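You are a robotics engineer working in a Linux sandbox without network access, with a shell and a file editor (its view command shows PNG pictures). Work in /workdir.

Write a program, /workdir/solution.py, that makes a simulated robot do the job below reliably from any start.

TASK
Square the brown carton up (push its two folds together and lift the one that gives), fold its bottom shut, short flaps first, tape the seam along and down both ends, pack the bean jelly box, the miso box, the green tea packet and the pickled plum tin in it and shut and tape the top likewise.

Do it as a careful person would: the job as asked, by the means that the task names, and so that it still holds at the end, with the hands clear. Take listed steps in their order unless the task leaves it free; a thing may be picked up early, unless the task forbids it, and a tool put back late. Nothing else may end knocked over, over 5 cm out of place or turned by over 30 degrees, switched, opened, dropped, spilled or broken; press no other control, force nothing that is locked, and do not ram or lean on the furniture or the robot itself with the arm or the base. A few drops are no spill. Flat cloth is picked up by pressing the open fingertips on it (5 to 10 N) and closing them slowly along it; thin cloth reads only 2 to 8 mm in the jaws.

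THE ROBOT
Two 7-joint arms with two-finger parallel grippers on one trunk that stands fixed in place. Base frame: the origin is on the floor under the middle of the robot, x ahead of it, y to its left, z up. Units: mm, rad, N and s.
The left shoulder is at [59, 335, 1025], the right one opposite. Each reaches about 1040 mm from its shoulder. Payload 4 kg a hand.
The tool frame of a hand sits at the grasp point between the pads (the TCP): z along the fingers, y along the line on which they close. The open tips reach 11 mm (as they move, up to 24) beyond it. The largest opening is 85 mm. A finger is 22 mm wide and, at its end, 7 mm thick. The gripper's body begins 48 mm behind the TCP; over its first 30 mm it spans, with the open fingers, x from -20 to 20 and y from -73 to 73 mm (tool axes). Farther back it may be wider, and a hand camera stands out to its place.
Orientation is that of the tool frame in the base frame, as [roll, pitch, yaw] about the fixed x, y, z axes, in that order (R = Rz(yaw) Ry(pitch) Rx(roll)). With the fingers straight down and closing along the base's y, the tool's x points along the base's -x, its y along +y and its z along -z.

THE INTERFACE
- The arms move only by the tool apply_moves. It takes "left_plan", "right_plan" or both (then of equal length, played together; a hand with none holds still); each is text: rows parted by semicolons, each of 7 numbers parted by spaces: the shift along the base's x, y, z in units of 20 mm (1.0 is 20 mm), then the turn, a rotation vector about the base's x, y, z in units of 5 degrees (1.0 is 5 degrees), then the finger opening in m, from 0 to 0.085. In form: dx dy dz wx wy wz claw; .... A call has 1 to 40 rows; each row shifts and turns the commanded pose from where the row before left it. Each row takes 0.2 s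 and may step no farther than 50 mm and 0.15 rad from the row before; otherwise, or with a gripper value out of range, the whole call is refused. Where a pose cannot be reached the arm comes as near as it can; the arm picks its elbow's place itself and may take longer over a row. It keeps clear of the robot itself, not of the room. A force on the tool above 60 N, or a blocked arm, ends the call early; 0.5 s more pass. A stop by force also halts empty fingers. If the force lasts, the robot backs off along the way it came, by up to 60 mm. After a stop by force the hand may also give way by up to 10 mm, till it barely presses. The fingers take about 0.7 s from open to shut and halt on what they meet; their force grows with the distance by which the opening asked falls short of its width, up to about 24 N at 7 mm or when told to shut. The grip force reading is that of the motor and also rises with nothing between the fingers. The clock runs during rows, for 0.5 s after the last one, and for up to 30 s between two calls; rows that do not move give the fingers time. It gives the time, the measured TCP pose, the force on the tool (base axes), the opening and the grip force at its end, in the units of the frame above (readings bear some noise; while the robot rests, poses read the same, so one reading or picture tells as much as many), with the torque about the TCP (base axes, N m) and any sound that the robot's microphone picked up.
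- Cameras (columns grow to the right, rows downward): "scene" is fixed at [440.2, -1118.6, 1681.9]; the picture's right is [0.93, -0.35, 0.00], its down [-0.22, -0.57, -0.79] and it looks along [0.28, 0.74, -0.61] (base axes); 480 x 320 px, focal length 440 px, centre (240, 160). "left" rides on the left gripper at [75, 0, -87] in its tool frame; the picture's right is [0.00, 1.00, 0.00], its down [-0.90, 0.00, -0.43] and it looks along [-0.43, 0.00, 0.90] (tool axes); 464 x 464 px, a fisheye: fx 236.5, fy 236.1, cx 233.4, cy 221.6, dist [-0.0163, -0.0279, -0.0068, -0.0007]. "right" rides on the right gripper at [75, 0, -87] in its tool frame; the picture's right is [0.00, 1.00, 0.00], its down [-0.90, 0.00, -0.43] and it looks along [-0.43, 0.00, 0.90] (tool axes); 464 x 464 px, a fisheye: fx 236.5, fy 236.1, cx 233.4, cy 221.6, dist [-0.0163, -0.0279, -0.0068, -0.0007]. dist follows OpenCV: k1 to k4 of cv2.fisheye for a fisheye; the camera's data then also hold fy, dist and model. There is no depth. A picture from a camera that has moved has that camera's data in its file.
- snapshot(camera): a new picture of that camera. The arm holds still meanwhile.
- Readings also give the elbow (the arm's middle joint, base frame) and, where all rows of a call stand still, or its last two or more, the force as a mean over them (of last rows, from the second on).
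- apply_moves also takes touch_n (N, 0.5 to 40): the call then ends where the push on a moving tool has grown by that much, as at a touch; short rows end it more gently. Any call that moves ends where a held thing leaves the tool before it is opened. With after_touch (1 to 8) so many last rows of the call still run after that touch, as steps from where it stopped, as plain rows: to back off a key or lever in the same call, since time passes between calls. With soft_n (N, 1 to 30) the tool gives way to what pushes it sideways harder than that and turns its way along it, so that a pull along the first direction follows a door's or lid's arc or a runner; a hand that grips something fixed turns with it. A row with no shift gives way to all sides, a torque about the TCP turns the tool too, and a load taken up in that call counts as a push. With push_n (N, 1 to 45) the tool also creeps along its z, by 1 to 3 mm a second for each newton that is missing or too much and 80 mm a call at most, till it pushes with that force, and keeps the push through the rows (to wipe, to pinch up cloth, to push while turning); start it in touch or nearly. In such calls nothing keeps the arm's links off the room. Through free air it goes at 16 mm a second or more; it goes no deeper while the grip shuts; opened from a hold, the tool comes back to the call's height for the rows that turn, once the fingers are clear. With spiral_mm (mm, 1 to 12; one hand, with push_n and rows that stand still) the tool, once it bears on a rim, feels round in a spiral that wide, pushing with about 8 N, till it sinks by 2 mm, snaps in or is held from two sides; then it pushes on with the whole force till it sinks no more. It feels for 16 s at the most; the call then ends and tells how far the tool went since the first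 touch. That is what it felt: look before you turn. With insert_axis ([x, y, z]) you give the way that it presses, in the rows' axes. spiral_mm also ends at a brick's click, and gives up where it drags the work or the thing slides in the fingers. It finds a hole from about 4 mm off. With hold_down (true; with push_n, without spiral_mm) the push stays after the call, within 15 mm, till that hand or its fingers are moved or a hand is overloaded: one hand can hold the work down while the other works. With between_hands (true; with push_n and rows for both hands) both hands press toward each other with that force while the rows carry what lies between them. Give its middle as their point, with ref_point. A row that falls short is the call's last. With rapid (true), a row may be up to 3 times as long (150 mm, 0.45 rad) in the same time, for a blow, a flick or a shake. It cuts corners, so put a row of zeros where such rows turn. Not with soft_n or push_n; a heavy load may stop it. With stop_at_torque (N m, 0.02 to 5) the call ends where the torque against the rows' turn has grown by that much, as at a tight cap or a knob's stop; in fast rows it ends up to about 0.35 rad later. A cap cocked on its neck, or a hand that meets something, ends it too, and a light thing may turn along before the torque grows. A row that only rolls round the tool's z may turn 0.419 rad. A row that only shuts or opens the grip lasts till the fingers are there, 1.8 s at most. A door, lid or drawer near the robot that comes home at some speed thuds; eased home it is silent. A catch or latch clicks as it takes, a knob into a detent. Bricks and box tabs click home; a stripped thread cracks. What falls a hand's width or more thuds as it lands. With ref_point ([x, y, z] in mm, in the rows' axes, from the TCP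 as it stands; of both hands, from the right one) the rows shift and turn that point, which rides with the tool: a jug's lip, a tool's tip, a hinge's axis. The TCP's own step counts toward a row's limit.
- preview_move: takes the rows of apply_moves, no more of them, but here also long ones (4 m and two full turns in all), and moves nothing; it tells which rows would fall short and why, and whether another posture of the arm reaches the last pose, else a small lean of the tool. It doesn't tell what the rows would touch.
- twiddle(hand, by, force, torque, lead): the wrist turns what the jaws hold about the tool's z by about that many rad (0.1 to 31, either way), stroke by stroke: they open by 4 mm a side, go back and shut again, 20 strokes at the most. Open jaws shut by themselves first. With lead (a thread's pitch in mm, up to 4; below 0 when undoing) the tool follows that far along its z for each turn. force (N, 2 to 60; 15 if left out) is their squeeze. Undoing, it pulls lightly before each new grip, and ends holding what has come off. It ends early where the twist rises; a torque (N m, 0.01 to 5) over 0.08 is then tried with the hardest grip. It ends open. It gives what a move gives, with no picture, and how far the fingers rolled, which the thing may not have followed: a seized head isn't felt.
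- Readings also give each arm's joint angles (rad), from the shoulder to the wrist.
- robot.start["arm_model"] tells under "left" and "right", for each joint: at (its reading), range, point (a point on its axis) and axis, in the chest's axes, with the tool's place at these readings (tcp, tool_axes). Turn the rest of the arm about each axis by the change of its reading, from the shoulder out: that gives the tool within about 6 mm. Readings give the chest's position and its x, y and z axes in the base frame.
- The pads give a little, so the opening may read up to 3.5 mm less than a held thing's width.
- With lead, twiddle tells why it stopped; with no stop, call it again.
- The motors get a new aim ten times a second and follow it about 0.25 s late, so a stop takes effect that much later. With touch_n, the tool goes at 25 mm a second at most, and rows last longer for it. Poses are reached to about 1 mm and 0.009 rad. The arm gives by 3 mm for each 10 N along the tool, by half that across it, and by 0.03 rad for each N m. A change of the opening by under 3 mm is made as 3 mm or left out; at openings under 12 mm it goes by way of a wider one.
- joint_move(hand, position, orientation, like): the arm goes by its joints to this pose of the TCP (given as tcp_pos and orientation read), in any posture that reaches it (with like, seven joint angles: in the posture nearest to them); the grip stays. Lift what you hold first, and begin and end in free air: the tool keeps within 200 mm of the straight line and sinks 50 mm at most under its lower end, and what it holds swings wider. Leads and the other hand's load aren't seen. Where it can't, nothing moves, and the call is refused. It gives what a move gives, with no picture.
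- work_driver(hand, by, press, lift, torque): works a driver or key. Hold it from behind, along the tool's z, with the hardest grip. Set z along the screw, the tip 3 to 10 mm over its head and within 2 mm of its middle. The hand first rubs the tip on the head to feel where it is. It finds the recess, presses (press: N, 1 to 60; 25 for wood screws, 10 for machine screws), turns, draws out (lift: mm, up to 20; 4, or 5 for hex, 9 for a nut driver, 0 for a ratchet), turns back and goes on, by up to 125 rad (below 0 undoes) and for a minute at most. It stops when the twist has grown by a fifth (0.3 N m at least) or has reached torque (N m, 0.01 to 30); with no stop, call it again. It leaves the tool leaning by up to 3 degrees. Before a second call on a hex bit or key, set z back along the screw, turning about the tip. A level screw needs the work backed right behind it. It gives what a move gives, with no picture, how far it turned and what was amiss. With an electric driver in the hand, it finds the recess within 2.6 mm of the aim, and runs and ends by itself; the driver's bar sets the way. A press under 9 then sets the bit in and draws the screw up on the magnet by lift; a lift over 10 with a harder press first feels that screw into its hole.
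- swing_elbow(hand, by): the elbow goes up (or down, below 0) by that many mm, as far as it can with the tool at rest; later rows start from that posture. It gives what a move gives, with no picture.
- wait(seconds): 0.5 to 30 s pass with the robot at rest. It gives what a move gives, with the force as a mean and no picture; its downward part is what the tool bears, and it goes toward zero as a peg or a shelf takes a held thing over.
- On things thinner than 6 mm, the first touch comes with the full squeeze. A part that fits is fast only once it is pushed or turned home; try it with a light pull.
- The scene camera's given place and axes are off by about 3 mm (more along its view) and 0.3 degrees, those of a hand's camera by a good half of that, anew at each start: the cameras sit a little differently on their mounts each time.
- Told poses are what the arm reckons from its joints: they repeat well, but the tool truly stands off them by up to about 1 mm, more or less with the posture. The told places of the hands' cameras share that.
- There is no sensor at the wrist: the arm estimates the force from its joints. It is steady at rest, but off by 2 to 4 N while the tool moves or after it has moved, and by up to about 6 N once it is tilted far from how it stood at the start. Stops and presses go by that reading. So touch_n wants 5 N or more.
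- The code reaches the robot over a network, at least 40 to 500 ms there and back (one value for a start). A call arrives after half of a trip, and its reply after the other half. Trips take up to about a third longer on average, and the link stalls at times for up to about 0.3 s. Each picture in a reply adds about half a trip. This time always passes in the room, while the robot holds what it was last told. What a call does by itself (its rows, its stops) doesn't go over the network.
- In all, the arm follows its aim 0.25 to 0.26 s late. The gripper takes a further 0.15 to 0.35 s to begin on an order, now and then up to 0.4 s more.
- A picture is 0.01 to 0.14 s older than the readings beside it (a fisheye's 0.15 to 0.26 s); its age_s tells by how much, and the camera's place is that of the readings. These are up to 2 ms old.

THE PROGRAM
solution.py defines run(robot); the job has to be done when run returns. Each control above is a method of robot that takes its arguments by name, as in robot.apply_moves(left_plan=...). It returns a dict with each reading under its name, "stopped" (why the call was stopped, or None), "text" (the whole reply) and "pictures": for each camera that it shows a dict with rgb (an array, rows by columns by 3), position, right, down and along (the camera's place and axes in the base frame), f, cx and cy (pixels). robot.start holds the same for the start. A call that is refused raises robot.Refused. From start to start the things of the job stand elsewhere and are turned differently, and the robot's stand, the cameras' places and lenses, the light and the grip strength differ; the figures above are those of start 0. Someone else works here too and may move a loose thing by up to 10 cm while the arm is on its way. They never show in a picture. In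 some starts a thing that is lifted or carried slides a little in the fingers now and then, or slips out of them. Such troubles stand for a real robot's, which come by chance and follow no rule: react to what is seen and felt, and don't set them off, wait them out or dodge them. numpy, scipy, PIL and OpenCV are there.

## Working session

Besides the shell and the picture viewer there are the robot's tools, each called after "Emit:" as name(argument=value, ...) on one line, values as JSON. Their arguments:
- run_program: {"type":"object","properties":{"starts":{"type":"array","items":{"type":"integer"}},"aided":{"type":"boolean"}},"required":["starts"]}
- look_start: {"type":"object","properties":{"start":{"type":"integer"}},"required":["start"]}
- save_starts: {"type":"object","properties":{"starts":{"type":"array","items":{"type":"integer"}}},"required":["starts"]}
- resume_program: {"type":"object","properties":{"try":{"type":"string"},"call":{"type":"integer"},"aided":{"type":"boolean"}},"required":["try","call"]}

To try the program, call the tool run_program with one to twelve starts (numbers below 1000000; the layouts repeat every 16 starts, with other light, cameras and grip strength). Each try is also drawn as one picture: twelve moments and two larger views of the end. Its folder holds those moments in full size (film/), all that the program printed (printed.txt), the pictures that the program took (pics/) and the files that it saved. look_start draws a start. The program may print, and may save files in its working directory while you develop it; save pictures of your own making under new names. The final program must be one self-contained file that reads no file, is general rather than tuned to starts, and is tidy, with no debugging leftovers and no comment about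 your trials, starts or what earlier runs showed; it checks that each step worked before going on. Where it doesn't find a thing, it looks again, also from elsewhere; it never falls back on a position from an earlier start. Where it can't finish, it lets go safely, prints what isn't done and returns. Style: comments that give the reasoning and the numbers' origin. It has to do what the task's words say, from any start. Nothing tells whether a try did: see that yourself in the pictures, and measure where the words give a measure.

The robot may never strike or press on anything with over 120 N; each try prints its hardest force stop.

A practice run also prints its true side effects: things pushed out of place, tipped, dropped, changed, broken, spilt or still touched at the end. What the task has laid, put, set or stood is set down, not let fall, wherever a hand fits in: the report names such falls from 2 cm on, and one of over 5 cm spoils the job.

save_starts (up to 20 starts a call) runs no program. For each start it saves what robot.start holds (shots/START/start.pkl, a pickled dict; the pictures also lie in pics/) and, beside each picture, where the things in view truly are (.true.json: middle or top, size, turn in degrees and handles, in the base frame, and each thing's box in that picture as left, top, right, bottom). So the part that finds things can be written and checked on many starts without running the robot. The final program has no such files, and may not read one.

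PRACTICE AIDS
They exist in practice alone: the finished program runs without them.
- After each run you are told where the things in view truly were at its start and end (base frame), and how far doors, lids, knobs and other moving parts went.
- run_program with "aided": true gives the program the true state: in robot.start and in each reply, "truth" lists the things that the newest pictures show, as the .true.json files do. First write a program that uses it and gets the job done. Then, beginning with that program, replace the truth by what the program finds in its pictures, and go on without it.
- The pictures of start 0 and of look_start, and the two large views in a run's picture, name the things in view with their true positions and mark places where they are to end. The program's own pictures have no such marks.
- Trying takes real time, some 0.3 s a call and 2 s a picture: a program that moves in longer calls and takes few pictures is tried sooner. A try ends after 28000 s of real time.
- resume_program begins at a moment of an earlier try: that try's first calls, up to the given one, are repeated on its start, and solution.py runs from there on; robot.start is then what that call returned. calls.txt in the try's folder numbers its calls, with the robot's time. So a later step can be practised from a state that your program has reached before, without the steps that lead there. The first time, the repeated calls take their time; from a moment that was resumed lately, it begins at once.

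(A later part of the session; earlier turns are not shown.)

```bash
cd /workdir && cat dev/overlay.py dev/mock.py dev/build.py dev/logs.sh dev/brief.sh dev/sub.py
```

```text
# ================= DEV OVERLAY =================
import pickle, time, json, base64, traceback
np.set_printoptions(precision=1, suppress=True, linewidth=220)
_log=open('log.txt','w') if not globals().get('MOCK') else None
def log(*a):
    s=' '.join(str(x) for x in a)
    if _log: _log.write(s+'\n'); _log.flush()
    else: LOG.append(s)
A=lambda *a:np.array(a,float)
_call=Bot.call
def call(self,control,**kw):
    q0=np.round(self.joints(kw['hand']),2).tolist() if 'hand' in kw else 0
    try: _call(self,control,**kw)
    except Slipped: self.n+=1; log('   SLIPPED at call',self.n,control,self.last['stopped'],{h:(self.place(h),self.gap(h)) for h in HANDS}); raise
    except Exception as e: log('   REFUSED',control,str(e)[:60],kw.get('hand'),q0,np.round(kw.get('like',0),2).tolist()); raise
    self.n=getattr(self,'n',0)+1
    known=('clock','left_','right_','chest','left joints','right joints','stops so far')
    ex=' | '.join(l.split('; the commanded')[0] for l in self.last['text'].split('\n') if l and not l.startswith(known))
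    if control=='joint_move':
        e=np.abs(self.joints(kw['hand'])-kw['like']).max()
        if e>.35 or self.last['stopped']: log('   jm',kw['hand'],'off by %.2f'%e,q0,np.round(kw['like'],2).tolist(),np.round(self.joints(kw['hand']),2).tolist(),ex[:150])
    elif control=='apply_moves': self.ex=getattr(self,'ex','')+ex
Bot.call=call
_go=Bot.go
def go(self,ways,*a,**kw):
    self.ex=''
    try: return _go(self,ways,*a,**kw)
    finally:
        if VERBOSE and (getattr(self,'tag','') not in('','near','leave') or self.ex or max(norm(self.place(h)-ways[h][-1].place) for h in ways)>3): log('  %3d %5.0f %-9s'%(self.n,self.last['clock'],getattr(self,'tag','')[:9]),' '.join('%s e%s F%s g%.0f%s'%(h[0].upper(),np.round(self.place(h)-ways[h][-1].place).astype(int),np.round(self.force(h)).astype(int),self.gap(h),self.qd.get(h,'')) for h in ways),self.ex[:130])
        self.tag=''; self.qd={}
Bot.go=go; Bot.qd={}
_play=Bot.play
def play(self,plan,*st,**kw):
    st=[s_ for s_ in st if s_ in plan.stages]
    if not st: return False
    if len(st)>1 and set(st[:-1])&set(FILM):
        for s_ in st: r=play(self,plan,s_,**kw)
        return r
    self.tag='+'.join(st); r=_play(self,plan,*st,**kw)
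    k=max(i for i,s in enumerate(plan.stages) if s in st)
    for h in [kw['only']] if kw.get('only') else plan.ways:
        d=np.abs(self.joints(h)-plan.joints[h][k]).max()
        if d>.25: log('      joints of',h,'off plan by %.2f'%d,np.round(self.joints(h),2).tolist(),np.round(plan.joints[h][k],2).tolist())
    if set(st)&set(FILM): self.job.film(st)
    return r
Bot.play=play
def explain(p,bot):
    out=[]; name=lambda k:next(s for s in p.stages[k:] if s)+str(k)
    if not p.best:
        for h,way in p.ways.items():
            arm=bot.arms[h]; sc=np.minimum(1,np.min([arm.stretch(q.place+q.press,q.tool) for q in way],0)); t=[h,'reach',int((sc>.05).sum())]
            for k in range(len(way)):
                al=np.flatnonzero(sc>.05)
                if not len(al): break
                c,r,w=p.placed(arm,h,k,al); v=(distance(c,p.solids[k])-r)/w; sc[al]=np.minimum(sc[al],v.min(1)); n=int((sc>.05).sum())
                if n<.6*len(al):
                    i=v.min(1).argmax(); j=v[i].argmin(); t+=[name(k),n,'b%s s%d'%(arm.hand(way[k].gap)[j,:3].astype(int),np.argmin([distance(c[i,j][None],x[None])[0] for x in p.solids[k]]))]
            out.append(' '.join(map(str,t)))
        return ' ; '.join(out)
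    B={}
    for h,way in p.ways.items():
        arm=bot.arms[h]; i=p.best[h]; B[h]=[]
        for k,q in enumerate(way):
            c,sz=arm.body(p.joints[h][k][None],q.gap); c=c[0]; B[h].append((c,sz)); v=(distance(c,p.solids[k])-sz[:,0])/sz[:,1]; j=v.argmin()
            bn=lambda j:'link%d'%j if j<len(LINKS) else str(arm.hand(q.gap)[j-len(LINKS),:3].astype(int))
            out+=[(v[j],'%s %s %s s%d'%(h[0],name(k),bn(j),np.argmin([distance(c[j][None],x[None])[0] for x in p.solids[k]]))),(arm.stretch((q.place+q.press)[i],q.tool[i]),h[0]+' reach '+name(k)),(arm.ease(p.joints[h][k][None],h in p.through)[0],h[0]+' ease '+name(k)+str(np.round(p.joints[h][k],1)))]
            still=([bot.balls(OTHER[h])]+[b for f,b in p.other.items() if f<=k])[-1]
            if len(p.ways)==1 and still is not None:
                v=(distance_to_balls(c,still)-8-sz[:,0])/sz[:,1]; out.append((v.min(),'%s still %s %s'%(h[0],name(k),bn(v.argmin()))))
    if len(B)==2:
        for k,((c,s_),(d,t)) in enumerate(zip(B['left'],B['right'])):
            v=(cdist(c,d)-s_[:,:1]-t[:,0]-8)/np.maximum(s_[:,1:],t[:,1]); i,j=np.unravel_index(v.argmin(),v.shape); out.append((v.min(),'apart %s %s-%s'%(name(k),'link%d'%i if i<8 else bot.arms['left'].hand(p.ways['left'][k].gap)[i-8,:3].astype(int),'link%d'%j if j<8 else bot.arms['right'].hand(p.ways['right'][k].gap)[j-8,:3].astype(int))))
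    seen=set(); r=[]
    for v,t in sorted(out):
        key=t[:5] if t.split()[1] in('reach','ease','still') or t.startswith('apart') else t[0]
        if key not in seen and len(r)<3 and v<1: seen.add(key); r.append('%.2f %s'%(v,t))
    return ' ; '.join(r)
_choose=Plan.choose
def choose(self,bot):
    _choose(self,bot); t='%.2f'%self.score if self.best else 'reach'
    if self.parent or self.count>1000: bot.tried[-1]+='>'+t; bot.plans[-1]=max(self,bot.plans[-1],key=lambda p:p.merit)
    else: bot.tried.append(t); bot.plans.append(self)
    return self
Plan.choose=choose
_best=best_plan
def best_plan(bot,what,plans,*a):
    bot.tried=[]; bot.plans=[]; t=time.time()
    try: p=_best(bot,what,plans,*a)
    except Trouble:
        log(' PLAN FAIL',what,bot.tried)
        for q in bot.plans[:6]: log('      why:',explain(q,bot))
        raise
    d=lambda h:(lambda z:'%s az%d ln%d'%(h[0],bearing(-z),np.degrees(np.arccos(-z[2]))))(p.ways[h][len(p.stages)//2].tool[p.best[h]][:,2])
    if what!='stand back' or p.score<.7: log(' plan',what,'=%.2f'%p.score,' '.join(bot.tried),'%.0fs'%(time.time()-t),[d(h) for h in p.ways])
    if p.score<.7: log('      why:',explain(p,bot))
    bot.plan=p; return p
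def record(self,cam):
    b=self.bot; b.cur={t['name']:t for t in b.last.get('truth',[])}
    if b.n!=b.Tn+1: b.T={}
    b.Tn=b.n; b.T.update(b.cur)
    pickle.dump(dict(n=b.n,cam=cam,step=self.stepname,pic={k:v for k,v in b.last['pictures'][cam].items() if k!='rgb'},jpg=cv2.imencode('.png',b.last['pictures'][cam]['rgb'])[1],truth=b.cur,
        q={h:b.joints(h) for h in HANDS},gap={h:b.gap(h) for h in HANDS},state=state(self)),open('shot%03d.pkl'%b.n,'wb')); return b.cur
def snap(self,cam): self.bot.call('snapshot',camera=cam); return record(self,cam)
_view=Scene.view
def view(self,hand): v=_view(self,hand); record(self,hand); return v
Scene.view=view
def flaps_text(T):
    return ' '.join('%s=%g'%(''.join(w[:2] for w in n.split()[2:]),t['now']) for n,t in T.items() if 'now' in t and (n.endswith('left wall') or 'flap' in n and abs(t['now'])>.9))
def film(self,st):
    T=snap(self,'scene'); c=truth_carton(T); o=''
    if c is not None:
        c=renamed(c,self.carton); d=(c.centre-self.carton.centre)@self.carton.axes; o='off %s %s'%(np.round(d).astype(int),np.round(np.degrees(rotvec(self.carton.axes.T@c.axes))).astype(int))
    log('      ##',flaps_text(T),o)
Job.film=film
def truth_carton(T,old=None):
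    from scipy.optimize import least_squares
    P={n[13:]:t for n,t in T.items() if n.startswith('brown carton ') and 'pivot' in t}; names=('front','left','back','right')
    if len(P)<3 or not any('wall' in n for n in P) or not any('flap' in n for n in P): return None
    w=next(n for n in P if 'wall' in n); skew=P[w]['now']; skew=180-skew if w=='back wall' else skew
    flaps=np.array([[P.get('%s %s flap'%(n,m),{}).get('now',np.nan) for n in names] for m in('bottom','top')],float)
    def res(x):
        c=Carton(x[:3],Rotation.from_rotvec(x[3:]).as_matrix(),skew); r=[]
        for n,t in P.items():
            i=names.index(n.split()[0]); mid,out,_,_=c.wall(i)
            if 'wall' in n: r+=[mid+out*CARD/2-t['centre'],(-c.axes[:,2]-t['axis'])*100]
            else:
                e=int('top' in n); r+=[c.flap(i,e)[0]+out*CARD/2-t['pivot'],(np.cross(out,c.axes[:,2])*(2*e-1)-t['axis'])*100]
        return np.concatenate(r)
    up=-unit(A(*P[w]['axis'])); o=np.cross(up,[.3,.5,.81])
    f=min((least_squares(res,np.r_[P[w]['centre'],rotvec(frame(up,turn(up,a)@o))],max_nfev=15) for a in(0,120,240)),key=lambda f:f.cost)
    if np.abs(f.fun).max()>4: log('   truth fit residual',np.abs(f.fun).max())
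    return Carton(f.x[:3],Rotation.from_rotvec(f.x[3:]).as_matrix(),skew,flaps)
def renamed(c,old):
    """the same carton in the naming nearest to old"""
    best=None
    for sa,su in itertools.product((1,-1),repeat=2):
        al,up=c.axes[:,0]*sa,c.axes[:,2]*su; ax=np.column_stack([al,np.cross(up,al),up]); f=c.flaps[::su]
        f=f[:,[0 if sa*su>0 else 2,1 if sa>0 else 3,2 if sa*su>0 else 0,3 if sa>0 else 1]]
        o=Carton(c.centre,ax,c.skew if su>0 else 180-c.skew,f); s=np.trace(ax.T@old.axes)
        if best is None or s>best[0]: best=s,o
    o=best[1]; o.flaps=np.where(np.isnan(o.flaps),old.flaps,o.flaps); return o
def change(a,b): return norm(a.centre-b.centre),np.degrees(norm(rotvec(a.axes@b.axes.T)))
def true_thing(name,t):
    c=A(*t['centre'])
    return Thing(GUN if 'gun' in name else TRAY if 'tray' in name else name,c,turn(Z,t['yaw'])@turn(Y,t['tilt']))
def vs_truth(self,t):
    T=self.bot.T; I=lambda v:np.round(v).astype(int)
    if t.name=='carton':
        c=truth_carton(T)
        if c is None: return '(no truth)',0
        c=renamed(c,t); e=t.centre-c.centre; a=np.degrees(norm(rotvec(t.axes@c.axes.T))); df=np.abs(np.clip(c.flaps,-5,90)-np.clip(t.flaps,-5,90)).max()
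        return 'err %s %.0fdeg skew %.1f/%.1f'%(I(e),a,t.skew,c.skew)+(' flaps %s/%s'%(I(t.flaps).tolist(),I(c.flaps).tolist()) if df>5 else ''),max(norm(e)/4.5,a/2,abs(t.skew-c.skew)/2,df/8)
    x=T.get({GUN:'red tape gun',TRAY:'green tray'}.get(t.name,t.name))
    if not x: return '(no truth)',0
    e=t.centre-x['centre']; a=wrap(bearing(t.axes[:,0])-x['yaw'],360 if t.name==GUN else .01 if t.name==TIN else 180)
    return 'err %s %.0fdeg tilt %g'%(I(e),a,x['tilt']),max(norm(e)/4.5,abs(a)/3)
_find=find
def find(*a):
    t,f=_find(*a); JOB[0].bot.fit='%.2f/%.0f/%.1f'%(f.support,f.worth,f.grasp)
    if not f.convincing(): log('      unconvincing',t.name,'call',JOB[0].bot.n,JOB[0].bot.fit,vs_truth(JOB[0],t)[0])
    return t,f
JOB=[]
def watch(name,which):
    f=getattr(Scene,name)
    def g(self,*a,**k):
        old=which(self,*a); r=f(self,*a,**k); t=which(self,*a); txt,bad=vs_truth(self,t); d=change(t,old)
        if bad>1 or d[0]>6 or d[1]>3 or name=='see_flaps': log('   %s%s %s call %d moved %.0fmm %.0fdeg %s %s'%('!!'*int(bad>2),name,t.name,self.bot.n,*d,txt,self.bot.fit))
        return r
    setattr(Scene,name,g)
def held_gun(self,*a):
    b=self.bot; ax=b.tool('right')@self.grip[1].T; return Thing(GUN,b.place('right')-ax@self.grip[0],ax)
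_grip=Scene.see_grip
def see_grip(self):
    r=_grip(self); t=self.bot.T.get('red tape gun'); g=self.grip
    log('   grip call %d place %s slant %.0f stayed %s centre err %s'%(self.bot.n,g[0],np.degrees(np.arctan2(-g[1][2,2],g[1][0,2])),r,t and np.round((held_gun(self).centre-t['centre'])@held_gun(self).axes))); return r
_survey=Scene.survey
def survey(self):
    _survey(self); r=self.room; log('room',r.corner,r.yaw,self.greys)
    for t in [self.carton,*self.things.values()]:
        txt,bad=vs_truth(self,t)
        if bad>1: log('   survey',t.name,txt)
if not MOCK:
    watch('see_carton',lambda s,*a:s.carton); watch('see_flaps',lambda s,*a:s.carton); watch('see_thing',lambda s,n,*a:s.things[n]); Scene.see_grip=see_grip; Scene.survey=survey
def state(job):
    def plain(o):
        if isinstance(o,(Carton,Thing,Room,Pose)): return ('@',type(o).__name__,plain(o.__dict__))
        if isinstance(o,dict): return {k:plain(v) for k,v in o.items()}
        return o
    return plain({**{k:v for k,v in job.__dict__.items() if k not in('bot','folds')},'_told':job.bot.told,'_carry':job.bot.carrying,'_n':job.bot.n})
def restore(job,s):
    def back(o):
        if isinstance(o,tuple) and len(o)==3 and isinstance(o[0],str) and o[0]=='@':
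            x=object.__new__(globals()[o[1]]); x.__dict__.update(back(o[2])); return x
        if isinstance(o,dict): return {k:back(v) for k,v in o.items()}
        return o
    s=back(s); b=job.bot; b.told,b.carrying,b.n=s.pop('_told'),s.pop('_carry'),s.pop('_n'); job.__dict__.update(s); job.hold_gun(s.get('grip'))
_init,_steps,_run=Job.__init__,Job.steps,run
def init(job,robot):
    first=0
    if RESUME: first,s,start=pickle.loads(base64.b64decode(RESUME)); robot.start.update(start)
    _init(job,robot); b=job.bot; b.n=0; b.job=job; b.T={}; b.Tn=-1; b.fit=''; b.first=first; JOB[:]=[job]; job.stepname=''
    if RESUME: restore(job,s)
def save(job,k,name=None):
    if not MOCK: pickle.dump((k,state(job),{x:job.bot.robot.start[x] for x in('arm_model','chest position','chest axes')}),open('state%02d.pkl'%(name or k),'wb'))
AFTER={}
def steps(job):
    def wrapped(k,name,step):
        def f():
            b=job.bot; again=job.stepname==name and getattr(b,'k',-1)==k; b.k=k
            if not again: save(job,k)
            log('== %d %s  call %d  t=%.0f%s'%(k,name,b.n,b.last['clock'],' AGAIN'*again)); job.stepname=name
            try: step()
            except Exception as e:
                log('FAILED',k,name,'call',b.n,repr(e)[:200],'' if isinstance(e,Trouble) else traceback.format_exc()[-700:]); b.fails=getattr(b,'fails',0)+1; save(job,k,50+b.fails)
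                if MOCK: raise RuntimeError
                raise
            if k==1: log('   spot',job.spot,job.seam)
            if k in AFTER and not MOCK: AFTER[k](job)
        return name,f
    return [wrapped(k,*s) for k,s in enumerate(_steps(job))][job.bot.first:LAST+1]
Job.__init__,Job.steps=init,steps
print=lambda *a:log('PRINT',*a)
def run(robot):
    try: _run(robot)
    except Exception:
        if not MOCK: log('CRASH',traceback.format_exc()[-500:])
        return
    job=JOB[0]; b=job.bot; save(job,min(LAST,98)+1); log('== END call %d t=%.0f'%(b.n,b.last['clock']),{w:b.heard.count(w) for w in('rip','snap')})

_route=find_route
def find_route(arm,start,goal,*a):
    r=_route(arm,start,goal,*a)
    if r is None: log('   no route',np.round(start,2).tolist(),np.round(goal,2).tolist())
    return r
import sys,json,pickle,glob,re,time,os; sys.path.insert(0,'/workdir/dev'); os.environ['OMP_NUM_THREADS']=os.environ['OPENBLAS_NUM_THREADS']='1'
import numpy as np, build
from scipy.spatial.transform import Rotation as Rot
def make(i,last=99,noise=0,seed=0):
    G={}; exec(compile(build.dev(last,verbose=False,mock=True),'sol','exec'),G); st=pickle.load(open(f'/workdir/shots/{i}/start.pkl','rb')); rng=np.random.default_rng(seed)
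    class R:
        class Refused(Exception): pass
        def __init__(s):
            s.start=st; s.arm={h:G['Arm'](st,h) for h in G['HANDS']}; s.q={h:np.array(st[h+'_joint angles']) for h in s.arm}; s.g={h:85 for h in s.arm}; s.t=0
            s.cmd={h:(np.array(st[h+'_tcp_pos']),Rot.from_euler('xyz',st[h+'_orientation']).as_matrix()) for h in s.arm}
        def out(s):
            o=dict(text='',stopped=None,clock=s.t)
            for h in s.arm: o.update({h+'_tcp_pos':s.cmd[h][0],h+'_orientation':Rot.from_matrix(s.cmd[h][1]).as_euler('xyz'),h+'_finger_gap':s.g[h],h+'_force':[0,0,0],h+'_joint angles':s.q[h],h+'_finger_force':0})
            return o
        def apply_moves(s,**k):
            for h in s.arm:
                if h+'_plan' in k:
                    rows=np.array([[float(x) for x in r.split()] for r in k[h+'_plan'].split(';')])
                    for r in rows:
                        s.cmd[h]=(s.cmd[h][0]+r[:3]*20,Rot.from_rotvec(np.radians(r[3:6]*5)).as_matrix()@s.cmd[h][1]); s.g[h]=max(r[6]*1000,20*(h in G['JOB'][0].bot.carrying))
                        s.q[h]=s.arm[h].track(s.q[h][None],*s.cmd[h],2)[0][0]
            s.t+=len(rows)*.2+.8; return s.out()
        def wait(s,seconds): s.t+=seconds; return s.out()
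        def joint_move(s,hand,position,orientation,like):
            s.q[hand]=np.array(like); s.cmd[hand]=(np.array(position),Rot.from_euler('xyz',orientation).as_matrix()); s.t+=3.3; return s.out()
    J=G['Job']; L=json.load(open(f'/workdir/dev/layouts/{i}.json')); T=L['T']
    def survey(s):
        s.room=G['Room'](np.array(L['room'][0]),L['room'][1]); tt=G['true_thing']
        s.things={t.name:t for t in [tt(n,T[n]) for n in ('red tape gun','green tray',*G['GOODS'])]}
        s.carton=G['truth_carton'](T,None); s.carton.flaps=np.nan_to_num(s.carton.flaps)
    J.survey=survey
    if os.environ.get('STAND'):
        def stand(s): s.carton=G['Carton'](s.spot,G['turn'](G['Z'],s.seam),90).resting()
        J.square=stand; qt=J.quarter_turn; J.quarter_turn=lambda s,i,e=None:qt(s,i,e) if i else None
    for n in dir(J):
        if n.startswith('see_'): setattr(J,n,lambda s,*a,**k:90 if 0 else True)
        if n.startswith('check_'): setattr(J,n,lambda s,*a,**k:True)
    J.see_flaps=lambda s,w:s.carton.flaps[1,w].min()
    return G,R()
def one(a):
    i,last=a; G,r=make(i,last); t=time.time(); G['run'](r); open(f'/workdir/tmp/mock{i}.txt','w').write('\n'.join(G['LOG'])+'\n'); L=G['LOG']
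    sc=[];k=None
    for l in L:
        if l.startswith('=='): k=l.split()[1]
        if l.startswith(' plan'):
            v=float(re.search(r'=(\d\.\d\d)',l).group(1))
            if v<.65: sc.append('%s:%s=%.2f'%(k,l.split()[1],v))
    f=max([n for n,l in enumerate(L) if 'PLAN FAIL' in l],default=None); sc+=['SLID']*sum('plan slide' in l for l in L)
    return '%2d %s %s | %s (%.0fs)'%(i,next((l.strip() for l in L if 'spot' in l),''),' '.join(sc),L[-1][:700],time.time()-t)+(''.join('\n     '+l[:250] for l in L[f:-1]) if f and 'no way' in L[-1] or "get at" in L[-1] else '')
if __name__=='__main__':
    from multiprocessing import Pool
    ids=[int(x) for x in sys.argv[1].split(',')] if sys.argv[1]!='all' else range(16); last=int(sys.argv[2]) if len(sys.argv)>2 else 99
    for s in Pool(2).imap(one,[(i,last) for i in ids]): print(s,flush=True)
import sys,glob,base64,argparse,pickle,py_compile
def source(): return ''.join(open(f).read() for f in sorted(glob.glob('/workdir/src/*.py')))
def dev(last=99,truth=True,resume='',film=(),verbose=True,mock=False,extra=''):
    return source()+'\nLAST=%d; TRUTH=%r; RESUME=%r; FILM=%r; VERBOSE=%r; MOCK=%r; LOG=[]\n'%(last,truth,resume,tuple(film),verbose,mock)+open('/workdir/dev/overlay.py').read()+extra
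if __name__=='__main__':
    a=argparse.ArgumentParser(); a.add_argument('--final',action='store_true'); a.add_argument('--last',type=int,default=99); a.add_argument('--see',action='store_true'); a.add_argument('--resume',nargs=2); a.add_argument('--film',default=''); a.add_argument('--extra'); a=a.parse_args()
    r=''
    if a.resume:
        rr=a.resume[0].split('_'); d=glob.glob('/workdir/runs/%03d_*%s'%(int(rr[0]),'start'+rr[1] if rr[1:] else ''))[0]; raw=open(d+'/state%02d.pkl'%int(a.resume[1]),'rb').read(); r=base64.b64encode(raw).decode(); print(d.split('/')[-1],'call',pickle.loads(raw)[1]['_n'])
    open('/workdir/solution.py','w').write(source() if a.final else dev(a.last,not a.see,r,a.film.split(','),extra=open(a.extra).read() if a.extra else ''))
    py_compile.compile('/workdir/solution.py',doraise=True)
#!/bin/bash
# logs of the last run (all starts), from step $1 on
n=$(ls /workdir/runs | tail -1 | cut -c1-3); n=${3:-$n}
for d in /workdir/runs/${n}_*; do echo "#### $d"; awk -v k=${1:-0} '/^== [0-9]/{on=($2>=k)} /^FAILED/{on=1} on' $d/log.txt | cut -c1-${2:-200}; done
#!/bin/bash
n=$(ls /workdir/runs | tail -1 | cut -c1-3); n=${1:-$n}
for d in /workdir/runs/${n}_*; do echo "#### $d"; grep -E "FAILED|!!|SLIPPED|CRASH|PLAN FAIL|jm |passed its|blocked|Not done|== END|make way =|joints of|thud'*[,h ]|thud$|^     +!" $d/log.txt | cut -c1-${2:-210}; done
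def sub(f,a,b,n=1):
    f=f if '/' in f else __import__('glob').glob('/workdir/src/%s*'%f)[0]
    s=open(f).read(); assert s.count(a)>=1,(f,a[:80]); open(f,'w').write(s.replace(a,b) if n==0 else s.replace(a,b,n))
def span(f,a,z,b):
    """replace from the start of a up to (not including) z"""
    f=f if '/' in f else __import__('glob').glob('/workdir/src/%s*'%f)[0]
    s=open(f).read(); i=s.index(a); j=s.index(z,i+1) if z else len(s); open(f,'w').write(s[:i]+b+s[j:])
```

```bash
cd /workdir && cat src/30_things.py; sed -n 1,147p src/10_geometry.py | grep -n "^def \|^class \|^[A-Z]" 
```

```text
# ---------------------------------------------------------------------------------------
# The things of the job. Their sizes are the makers' and were checked in pictures.
# ---------------------------------------------------------------------------------------

TABLE = 740.0
LONG, WIDE, HIGH, FLAP, CARD = 220.0, 150.0, 101.0, 76.0, 3.2   # the carton, inside; its flaps; its card
SUNK = 4.0      # the short flaps' creases lie this much lower, so that the long flaps shut over them
SLOT = 3.0      # what is cut away at each side of a flap


class Carton:
    """Its axes run along the long walls, across them, and toward the end whose flaps are flaps[1].

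    Walls 0 to 3 face -across, +along, +across and -along. skew is the angle between a long
    and a short wall (2 when flat, 90 when square); a flap is at 0 when open and 90 when shut.
    """

    name, colours = "carton", ["card"] * 12

    def __init__(self, centre, axes, skew, flaps=None):
        self.centre, self.axes, self.skew = centre, axes, skew
        self.flaps = np.zeros((2, 4)) if flaps is None else flaps

    def but(self, **changes):
        other = copy.copy(self)
        other.__dict__.update(changes)
        return other

    def folded(self, walls, angle):
        """With the upper flaps of these walls at that angle."""
        flaps = self.flaps.copy()
        flaps[1, walls] = angle
        return self.but(flaps=flaps)

    def wall(self, i):
        """The middle of a wall's inner face, its outward direction, and half its length and height."""
        along, across, _ = self.axes.T
        sign = 1 if i in (1, 2) else -1
        if i % 2:
            out = along * sind(self.skew) + across * cosd(self.skew)
            return self.centre + sign * along * LONG / 2, sign * out, WIDE / 2, HIGH / 2 - SUNK
        short = across * sind(self.skew) - along * cosd(self.skew)
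        return self.centre + sign * short * WIDE / 2, sign * across, LONG / 2, HIGH / 2

    def flap(self, i, end=1):
        """The middle of a flap's crease, the direction to its tip, and the way its outer face looks."""
        middle, out, _, height = self.wall(i)
        up, angle = self.axes[:, 2] * (2 * end - 1), self.flaps[end, i]
        return middle + up * height, up * cosd(angle) - out * sind(angle), out * cosd(angle) + up * sind(angle)

    def on_flap(self, i, radius, shift):
        """A point on an upper flap's outer face, radius from its crease, and the way into that face."""
        crease, tip, out = self.flap(i)
        return crease + col(radius) * tip + CARD * out + shift, -out

    def solids(self):
        """For each wall: the wall, its flaps[0] and its flaps[1]."""
        plates = []
        for i in range(4):
            middle, out, length, height = self.wall(i)
            plates.append(solid(middle + out * CARD / 2, frame(out, self.axes[:, 2]), (length, height, CARD / 2)))
            for end in (0, 1):
                crease, tip, out = self.flap(i, end)
                plates.append(solid(crease + tip * FLAP / 2 + out * CARD / 2, frame(out, tip),
                                    (length - SLOT, FLAP / 2, CARD / 2)))
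        return np.vstack(plates)

    looks = solids

    def moved(self, numbers):
        """Shifted along x and y, turned about the upright, and skewed, unless it lies flat."""
        carton = self.turned(turn(Z, numbers[2]), self.centre + level(numbers))
        return carton.but(skew=self.skew + numbers[3] * (self.skew > 5)).resting()

    def resting(self):
        return self.but(centre=self.centre + Z * (TABLE - corners(self.solids())[..., 2].min()))

    def turned(self, spin, centre):
        return self.but(centre=centre, axes=spin @ self.axes)

    def facing(self, yaw):
        """The same standing carton, named so that flaps[1] are the upper ones and along is nearest to yaw."""
        along, across, up = self.axes.T
        flaps, skew = self.flaps, self.skew
        if up[2] < 0:
            across, up, flaps, skew = -across, -up, flaps[::-1, [2, 1, 0, 3]], 180 - skew
        if along @ heading(yaw) < 0:
            along, across, flaps = -along, -across, flaps[:, [2, 3, 0, 1]]
        return Carton(self.centre, np.column_stack([along, across, up]), skew, flaps)


def block(size, centre=(0, 0, 0), yaw=0):
    return solid(np.array(centre, float), turn(Z, yaw), np.array(size, float) / 2)


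def drum(diameter, height, centre=(0, 0, 0), count=4):
    """An upright cylinder, as so many crossed blocks."""
    return np.vstack([block((diameter, diameter * np.tan(np.pi / 2 / count), height), centre, k * 180 / count) for k in range(count)])


GUN, TRAY, TRAY_FLOOR = "tape gun", "tray", 4.0
JELLY, MISO, TEA, TIN = GOODS = ("bean jelly box", "miso box", "green tea packet", "pickled plum tin")

# The tape gun's frame: x from the handle to the head, z up as it lies on its side, 29 mm above the table.
GUN_HEIGHT, HANDLE_Y = 29.0, -18.0
ROLL, ROLL_RADIUS = np.array([38.0, 9.0, 0.0]), 54.0
ROLLER, ROLLER_RADIUS = np.array([142.0, -50.5, 0.0]), 12.0
HANDLE = block((130, 22, 34), (-88, HANDLE_Y, 0))
GUN_BALLS = np.array(
    [(x, HANDLE_Y, 0, 17, 15) for x in (-138, -108, -78)]
    + [(*(ROLL + heading(a) * (ROLL_RADIUS - 14))[:2], z, 14, 6) for a in range(0, 360, 40) for z in (-15, 15)]
    + [(*ROLLER[:2], z, 0, 4) for z in (-22, 0, 22)]
    + [(x, y, z, r, 2) for x, y, r in ((128, -27, 0), (105, -30, 8)) for z in (-22, 22)], float)

# For each thing: the blocks that it fills, and, with their colours, those by which it is known in pictures.
SHAPES = {name: (block(size), [(block(size), colour)]) for name, size, colour in (
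    (JELLY, (110, 38, 28), "purple"), (MISO, (70, 52, 40), "orange"), (TEA, (75, 48, 36), "deep green"))}
SHAPES[TIN] = drum(52, 43), [(drum(52, 10, (0, 0, 16.5), 7), "red")]    # its lid; the rest is a mirror
SHAPES[TRAY] = block((200, 240, 14)), [(block((194, 234, 12)), "green")]
SHAPES[GUN] = (np.vstack([HANDLE, drum(2 * ROLL_RADIUS, 58, ROLL), block((76, 44, 58), (118, -40, 0), -10)]),
               [(HANDLE, "red"), (drum(74, 49, ROLL, 7), "red")]
               + [(block((18, 19, 48), ROLL + heading(a) * (ROLL_RADIUS - 9), a), "orange") for a in range(0, 360, 20)])


class Thing:
    """A rigid thing, by its name and where its frame is."""

    def __init__(self, name, centre, axes):
        self.name, self.centre, self.axes = name, centre, axes
        self.colours = [colour for blocks, colour in SHAPES[name][1] for _ in blocks]

    def place(self, blocks, grow=0.0):
        return np.hstack([self.centre + blocks[:, :3] @ self.axes.T,
                          (self.axes @ blocks[:, 3:12].reshape(-1, 3, 3)).reshape(-1, 9), blocks[:, 12:] + grow])

    def solids(self, grow=0.0):
        return self.place(SHAPES[self.name][0], grow)

    def looks(self):
        return self.place(np.vstack([blocks for blocks, _ in SHAPES[self.name][1]]))

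    def turned(self, spin, centre):
        return Thing(self.name, centre, spin @ self.axes)

    def moved(self, numbers):
        return self.turned(turn(Z, numbers[2]), self.centre + level(numbers))

    def outline(self):
        """Its length, width and height as it lies, and the bearing of its length."""
        size = 2 * SHAPES[self.name][0][0, 12:] if self.name != TIN else np.array([52.0, 52.0, 43.0])
        upright = np.abs(self.axes[2]).argmax()
        length, width = sorted({0, 1, 2} - {upright}, key=lambda axis: -size[axis])
        return size[[length, width, upright]], bearing(self.axes[:, length])

    def resting(self, floor=TABLE):
        return Thing(self.name, self.centre + Z * (floor - corners(self.solids())[..., 2].min()), self.axes)


def near(one, other, mm=8, degrees=4):
    return norm(one.centre - other.centre) < mm and np.degrees(norm(rotvec(one.axes @ other.axes.T))) < degrees


class Room:
    """The table by its front left corner, where it meets the side wall, and the way into its depth."""

    def __init__(self, corner, yaw):
        self.corner, self.yaw = level(corner, TABLE), yaw
        self.deep, self.leftward = heading(yaw), heading(yaw + 90)
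        at = lambda depth, left, z: self.corner + self.deep * depth + self.leftward * left + Z * z
        self.table = block((1000, 2000, 200), at(500, -1000, -100), yaw)
        self.rest = np.vstack([
            block((5000, 400, 3000), at(0, 190, 0), yaw),           # the wall, taken 10 mm nearer
            block((560, 2000, 640), at(720, -1000, 0), yaw),        # the instruction card and all behind it
            block((400, 4000, 3000), at(880, -1000, 0), yaw),       # the back wall
            block((1200, 400, 3000), at(400, -1700, 0), yaw),       # the furniture beyond the table's right end
            block((4000, 4000, 400), (0, 0, 1900)),                 # nothing is known of what is higher up
            block((170, 380, 80), at(385, -230, 0), yaw),           # the cloth behind the tray
            block((400, 440, 1000), (-230, 0, TABLE + 500)),        # the robot's trunk, between its arms
            block((320, 910, 200), (0, 0, TABLE - 100)),            # the robot's stand and its arms' feet
            block((100, 110, 640), (59, 332, TABLE)), block((100, 110, 640), (59, -332, TABLE))])

    def depth(self, points):
        return (points - self.corner) @ self.deep
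3:Every step looks (a model of the thing is fitted to the hands' pictures), plans (many ways
5:Lengths are in mm and angles in degrees, except for joint angles (rad).
17:X, Y, Z = np.eye(3)
18:NOTHING = np.zeros((0, 15))     # no blocks
19:HANDS = ("left", "right")
20:OTHER = {"left": "right", "right": "left"}
21:SIDE = {"left": 1, "right": -1}
24:class Trouble(Exception):
28:class NoWay(Trouble):
32:class Stopped(Trouble):
36:class Slipped(Trouble):
44:def vec(*parts):
48:def col(numbers):
52:def norm(v):
56:def unit(v):
60:def dot(a, b):
64:def cosd(angle):
68:def sind(angle):
72:def heading(angle):
76:def bearing(v):
80:def wrap(angle, period=360):
84:def level(point, z=0.0):
89:def turn(axis, angle):
95:def apply(matrix, v):
99:def flip(matrix):
103:def frame(z, y):
110:def rotvec(matrix):
114:def between(start, end, step, angle):
121:def solid(centre, axes, half):
126:def corners(solids):
131:def distance(points, solids, matters=np.inf):
145:def distance_to_balls(points, balls):
```

```bash
cd /workdir && ls runs | grep ^059; for s in 312; do cat runs/059_*start$s/log.txt | cut -c1-220 | head -80; done
```

```text
059_start112
059_start122
059_start125
059_start300
059_start301
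059_start302
059_start307
059_start308
059_start309
059_start312
059_start315
059_start9
== 0 find the things  call 0  t=0
 plan look =0.86 0.34>0.69>0.86 2s ['l az121 ln19']
 plan look =1.00 1.00 2s ['r az59 ln9']
      unconvincing tape gun call 6 0.55/71/0.8 err [  9 -55   0] 92deg tilt 0
 plan look =1.00 1.00 1s ['r az95 ln4']
room [654.1 -31.8 740. ] -45.0 {'left': array([0.1, 0.2], dtype=float32), 'right': array([0.1, 0.1], dtype=float32)}
== 1 choose where to work  call 8  t=20
   spot [ 350.  -505.6  740. ] -12.0
== 2 square the carton  call 8  t=20
 PLAN FAIL square the carton ['-0.87>-0.97>-1.00', '-0.95>-0.92>-0.92', '-1.02>-1.03>-1.10']
      why: -0.87 l raise23 [ 70 -12 -90] s15 ; 0.35 l reach raise19 ; 0.47 l ease raise15[ 0.9  1.5 -0.6  0.6  0.5  0.1  1.7]
      why: -0.92 l raise23 [ -7  40 -45] s15 ; 0.30 l ease raise15[ 0.9  1.4 -0.3  0.7 -0.6  0.1  0.9] ; 0.65 l reach raise19
      why: -1.03 l raise22 [ 70 -12 -90] s15 ; 0.39 l ease raise15[ 0.8  1.5 -0.7  0.6  0.6  0.1  1.6] ; 0.42 l reach raise24
 plan slide the carton =1.00 1.00 1s ['r az120 ln3']
   15    53 hover     R e[0 0 0] F[1 0 2] g80 
   18    56 down      R e[0 0 0] F[1 0 0] g80 
   19    61 push      R e[1 0 0] F[ 0 -2  1] g80 
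 PLAN FAIL square the carton ['-0.94>-0.67>-0.66>-0.59', '-0.13>-0.13>-0.13>-0.13', '-0.89>-1.00>-0.84']
      why: -0.59 l raise23 [ 87 -12 -91] s15 ; 0.23 l ease leave49[ 0.5  0.9 -0.5  1.6 -2.   0.4 -2.9]
      why: -0.13 l raise24 [-42 -15 -93] s15 ; 0.08 l reach start0
      why: -0.84 l raise24 [  87   12 -107] s18 ; 0.74 l reach back39
 plan slide the carton =1.00 1.00 1s ['r az131 ln0']
   27    88 hover     R e[0 1 0] F[2 0 0] g80 
   30    91 down      R e[0 0 0] F[0 0 1] g80 
   31    95 push      R e[-1  1  0] F[ 1 -1  1] g80 
 plan square the carton =0.86 0.88>0.86>0.86 6s ['l az85 ln44', 'r az-134 ln41']
      unconvincing tape gun call 42 0.66/19/0.5 err [8 1 0] 0deg tilt 0
   43   125 hover     L e[0 0 0] F[ 0  0 -2] g0 R e[0 0 0] F[0 1 1] g36 
      unconvincing tape gun call 45 0.73/16/0.1 (no truth)
 plan square the carton =0.87 0.85>0.87>0.87 6s ['l az87 ln45', 'r az-132 ln41']
      unconvincing tape gun call 49 0.67/20/0.6 (no truth)
 plan square the carton =0.88 0.86>0.86>0.88 5s ['l az90 ln47', 'r az-133 ln41']
      unconvincing tape gun call 53 0.67/20/0.7 (no truth)
   54   152 hover     L e[0 0 0] F[ 0  1 -2] g0 R e[0 0 0] F[ 1 -1  2] g36 
      unconvincing tape gun call 56 0.70/14/0.1 (no truth)
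 plan square the carton =0.89 0.89>0.89 4s ['l az92 ln48', 'r az-135 ln41']
      unconvincing tape gun call 60 0.71/21/0.6 (no truth)
 plan square the carton =0.90 0.90>0.90 2s ['l az89 ln53', 'r az-132 ln41']
      unconvincing tape gun call 64 0.69/19/0.5 (no truth)
   65   174 hover     L e[ 0 -1  0] F[ 0  2 -3] g0 R e[0 0 0] F[-1 -1  2] g36 
      unconvincing tape gun call 67 0.69/14/0.1 (no truth)
FAILED 2 square the carton call 67 Trouble('the carton kept moving') 
PRINT As I went to square the carton: the carton kept moving.
== 2 square the carton  call 68  t=183 AGAIN
 plan square the carton =0.88 0.87>0.87>0.88 3s ['l az89 ln46', 'r az-137 ln41']
      unconvincing tape gun call 72 0.71/22/0.8 (no truth)
 plan square the carton =0.88 0.88>0.88 3s ['l az88 ln50', 'r az-133 ln41']
      unconvincing tape gun call 76 0.68/19/0.6 (no truth)
   77   202 hover     L e[0 0 0] F[ 2  1 -2] g0 R e[ 0  0 -1] F[-1  0  1] g36 
      unconvincing tape gun call 79 0.68/14/0.1 (no truth)
 plan square the carton =0.90 0.87>0.90 5s ['l az90 ln52', 'r az-135 ln41']
      unconvincing tape gun call 83 0.70/20/0.6 (no truth)
 plan square the carton =0.90 0.91>0.90 3s ['l az93 ln50', 'r az-136 ln41']
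      unconvincing tape gun call 87 0.71/22/0.8 (no truth)
   88   228 hover     L e[0 0 1] F[ 0  0 -3] g0 R e[0 0 0] F[0 0 2] g36 
      unconvincing tape gun call 90 0.67/13/0.1 (no truth)
 plan square the carton =0.90 0.86>0.86>0.90 7s ['l az94 ln49', 'r az-136 ln41']
      unconvincing tape gun call 94 0.68/20/0.6 (no truth)
FAILED 2 square the carton call 94 Trouble('the carton kept moving') 
PRINT As I went to square the carton: the carton kept moving.
== 2 square the carton  call 94  t=243 AGAIN
 plan square the carton =0.89 0.83>0.86>0.89 12s ['l az87 ln52', 'r az-134 ln41']
      unconvincing tape gun call 98 0.69/20/0.6 (no truth)
   99   265 hover     L e[0 0 0] F[ 1  1 -1] g0 R e[0 0 0] F[1 0 2] g36 
      unconvincing tape gun call 101 0.70/15/0.1 (no truth)
 plan square the carton =0.91 0.91>0.91 2s ['l az95 ln52', 'r az-137 ln41']
      unconvincing tape gun call 105 0.69/21/0.8 (no truth)
 plan square the carton =0.90 0.90>0.90 3s ['l az93 ln51', 'r az-135 ln41']
      unconvincing tape gun call 109 0.68/20/0.7 (no truth)
  110   293 hover     L e[1 0 0] F[ 0  1 -3] g0 R e[0 0 0] F[ 1 -1  1] g36 
      unconvincing tape gun call 112 0.70/14/0.1 (no truth)
 plan square the carton =0.89 0.89>0.89 3s ['l az88 ln51', 'r az-135 ln41']
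      unconvincing tape gun call 116 0.69/20/0.6 (no truth)
 plan square the carton =0.89 0.86>0.89 3s ['l az90 ln50', 'r az-139 ln41']
      unconvincing tape gun call 120 0.69/21/0.8 (no truth)
  121   320 hover     L e[0 0 0] F[ 2  1 -2] g0 R e[0 0 0] F[1 0 2] g36 
      unconvincing tape gun call 123 0.69/14/0.1 (no truth)
FAILED 2 square the carton call 123 Trouble('the carton kept moving') 
PRINT As I went to square the carton: the carton kept moving.
== 2 square the carton  call 124  t=330 AGAIN
```

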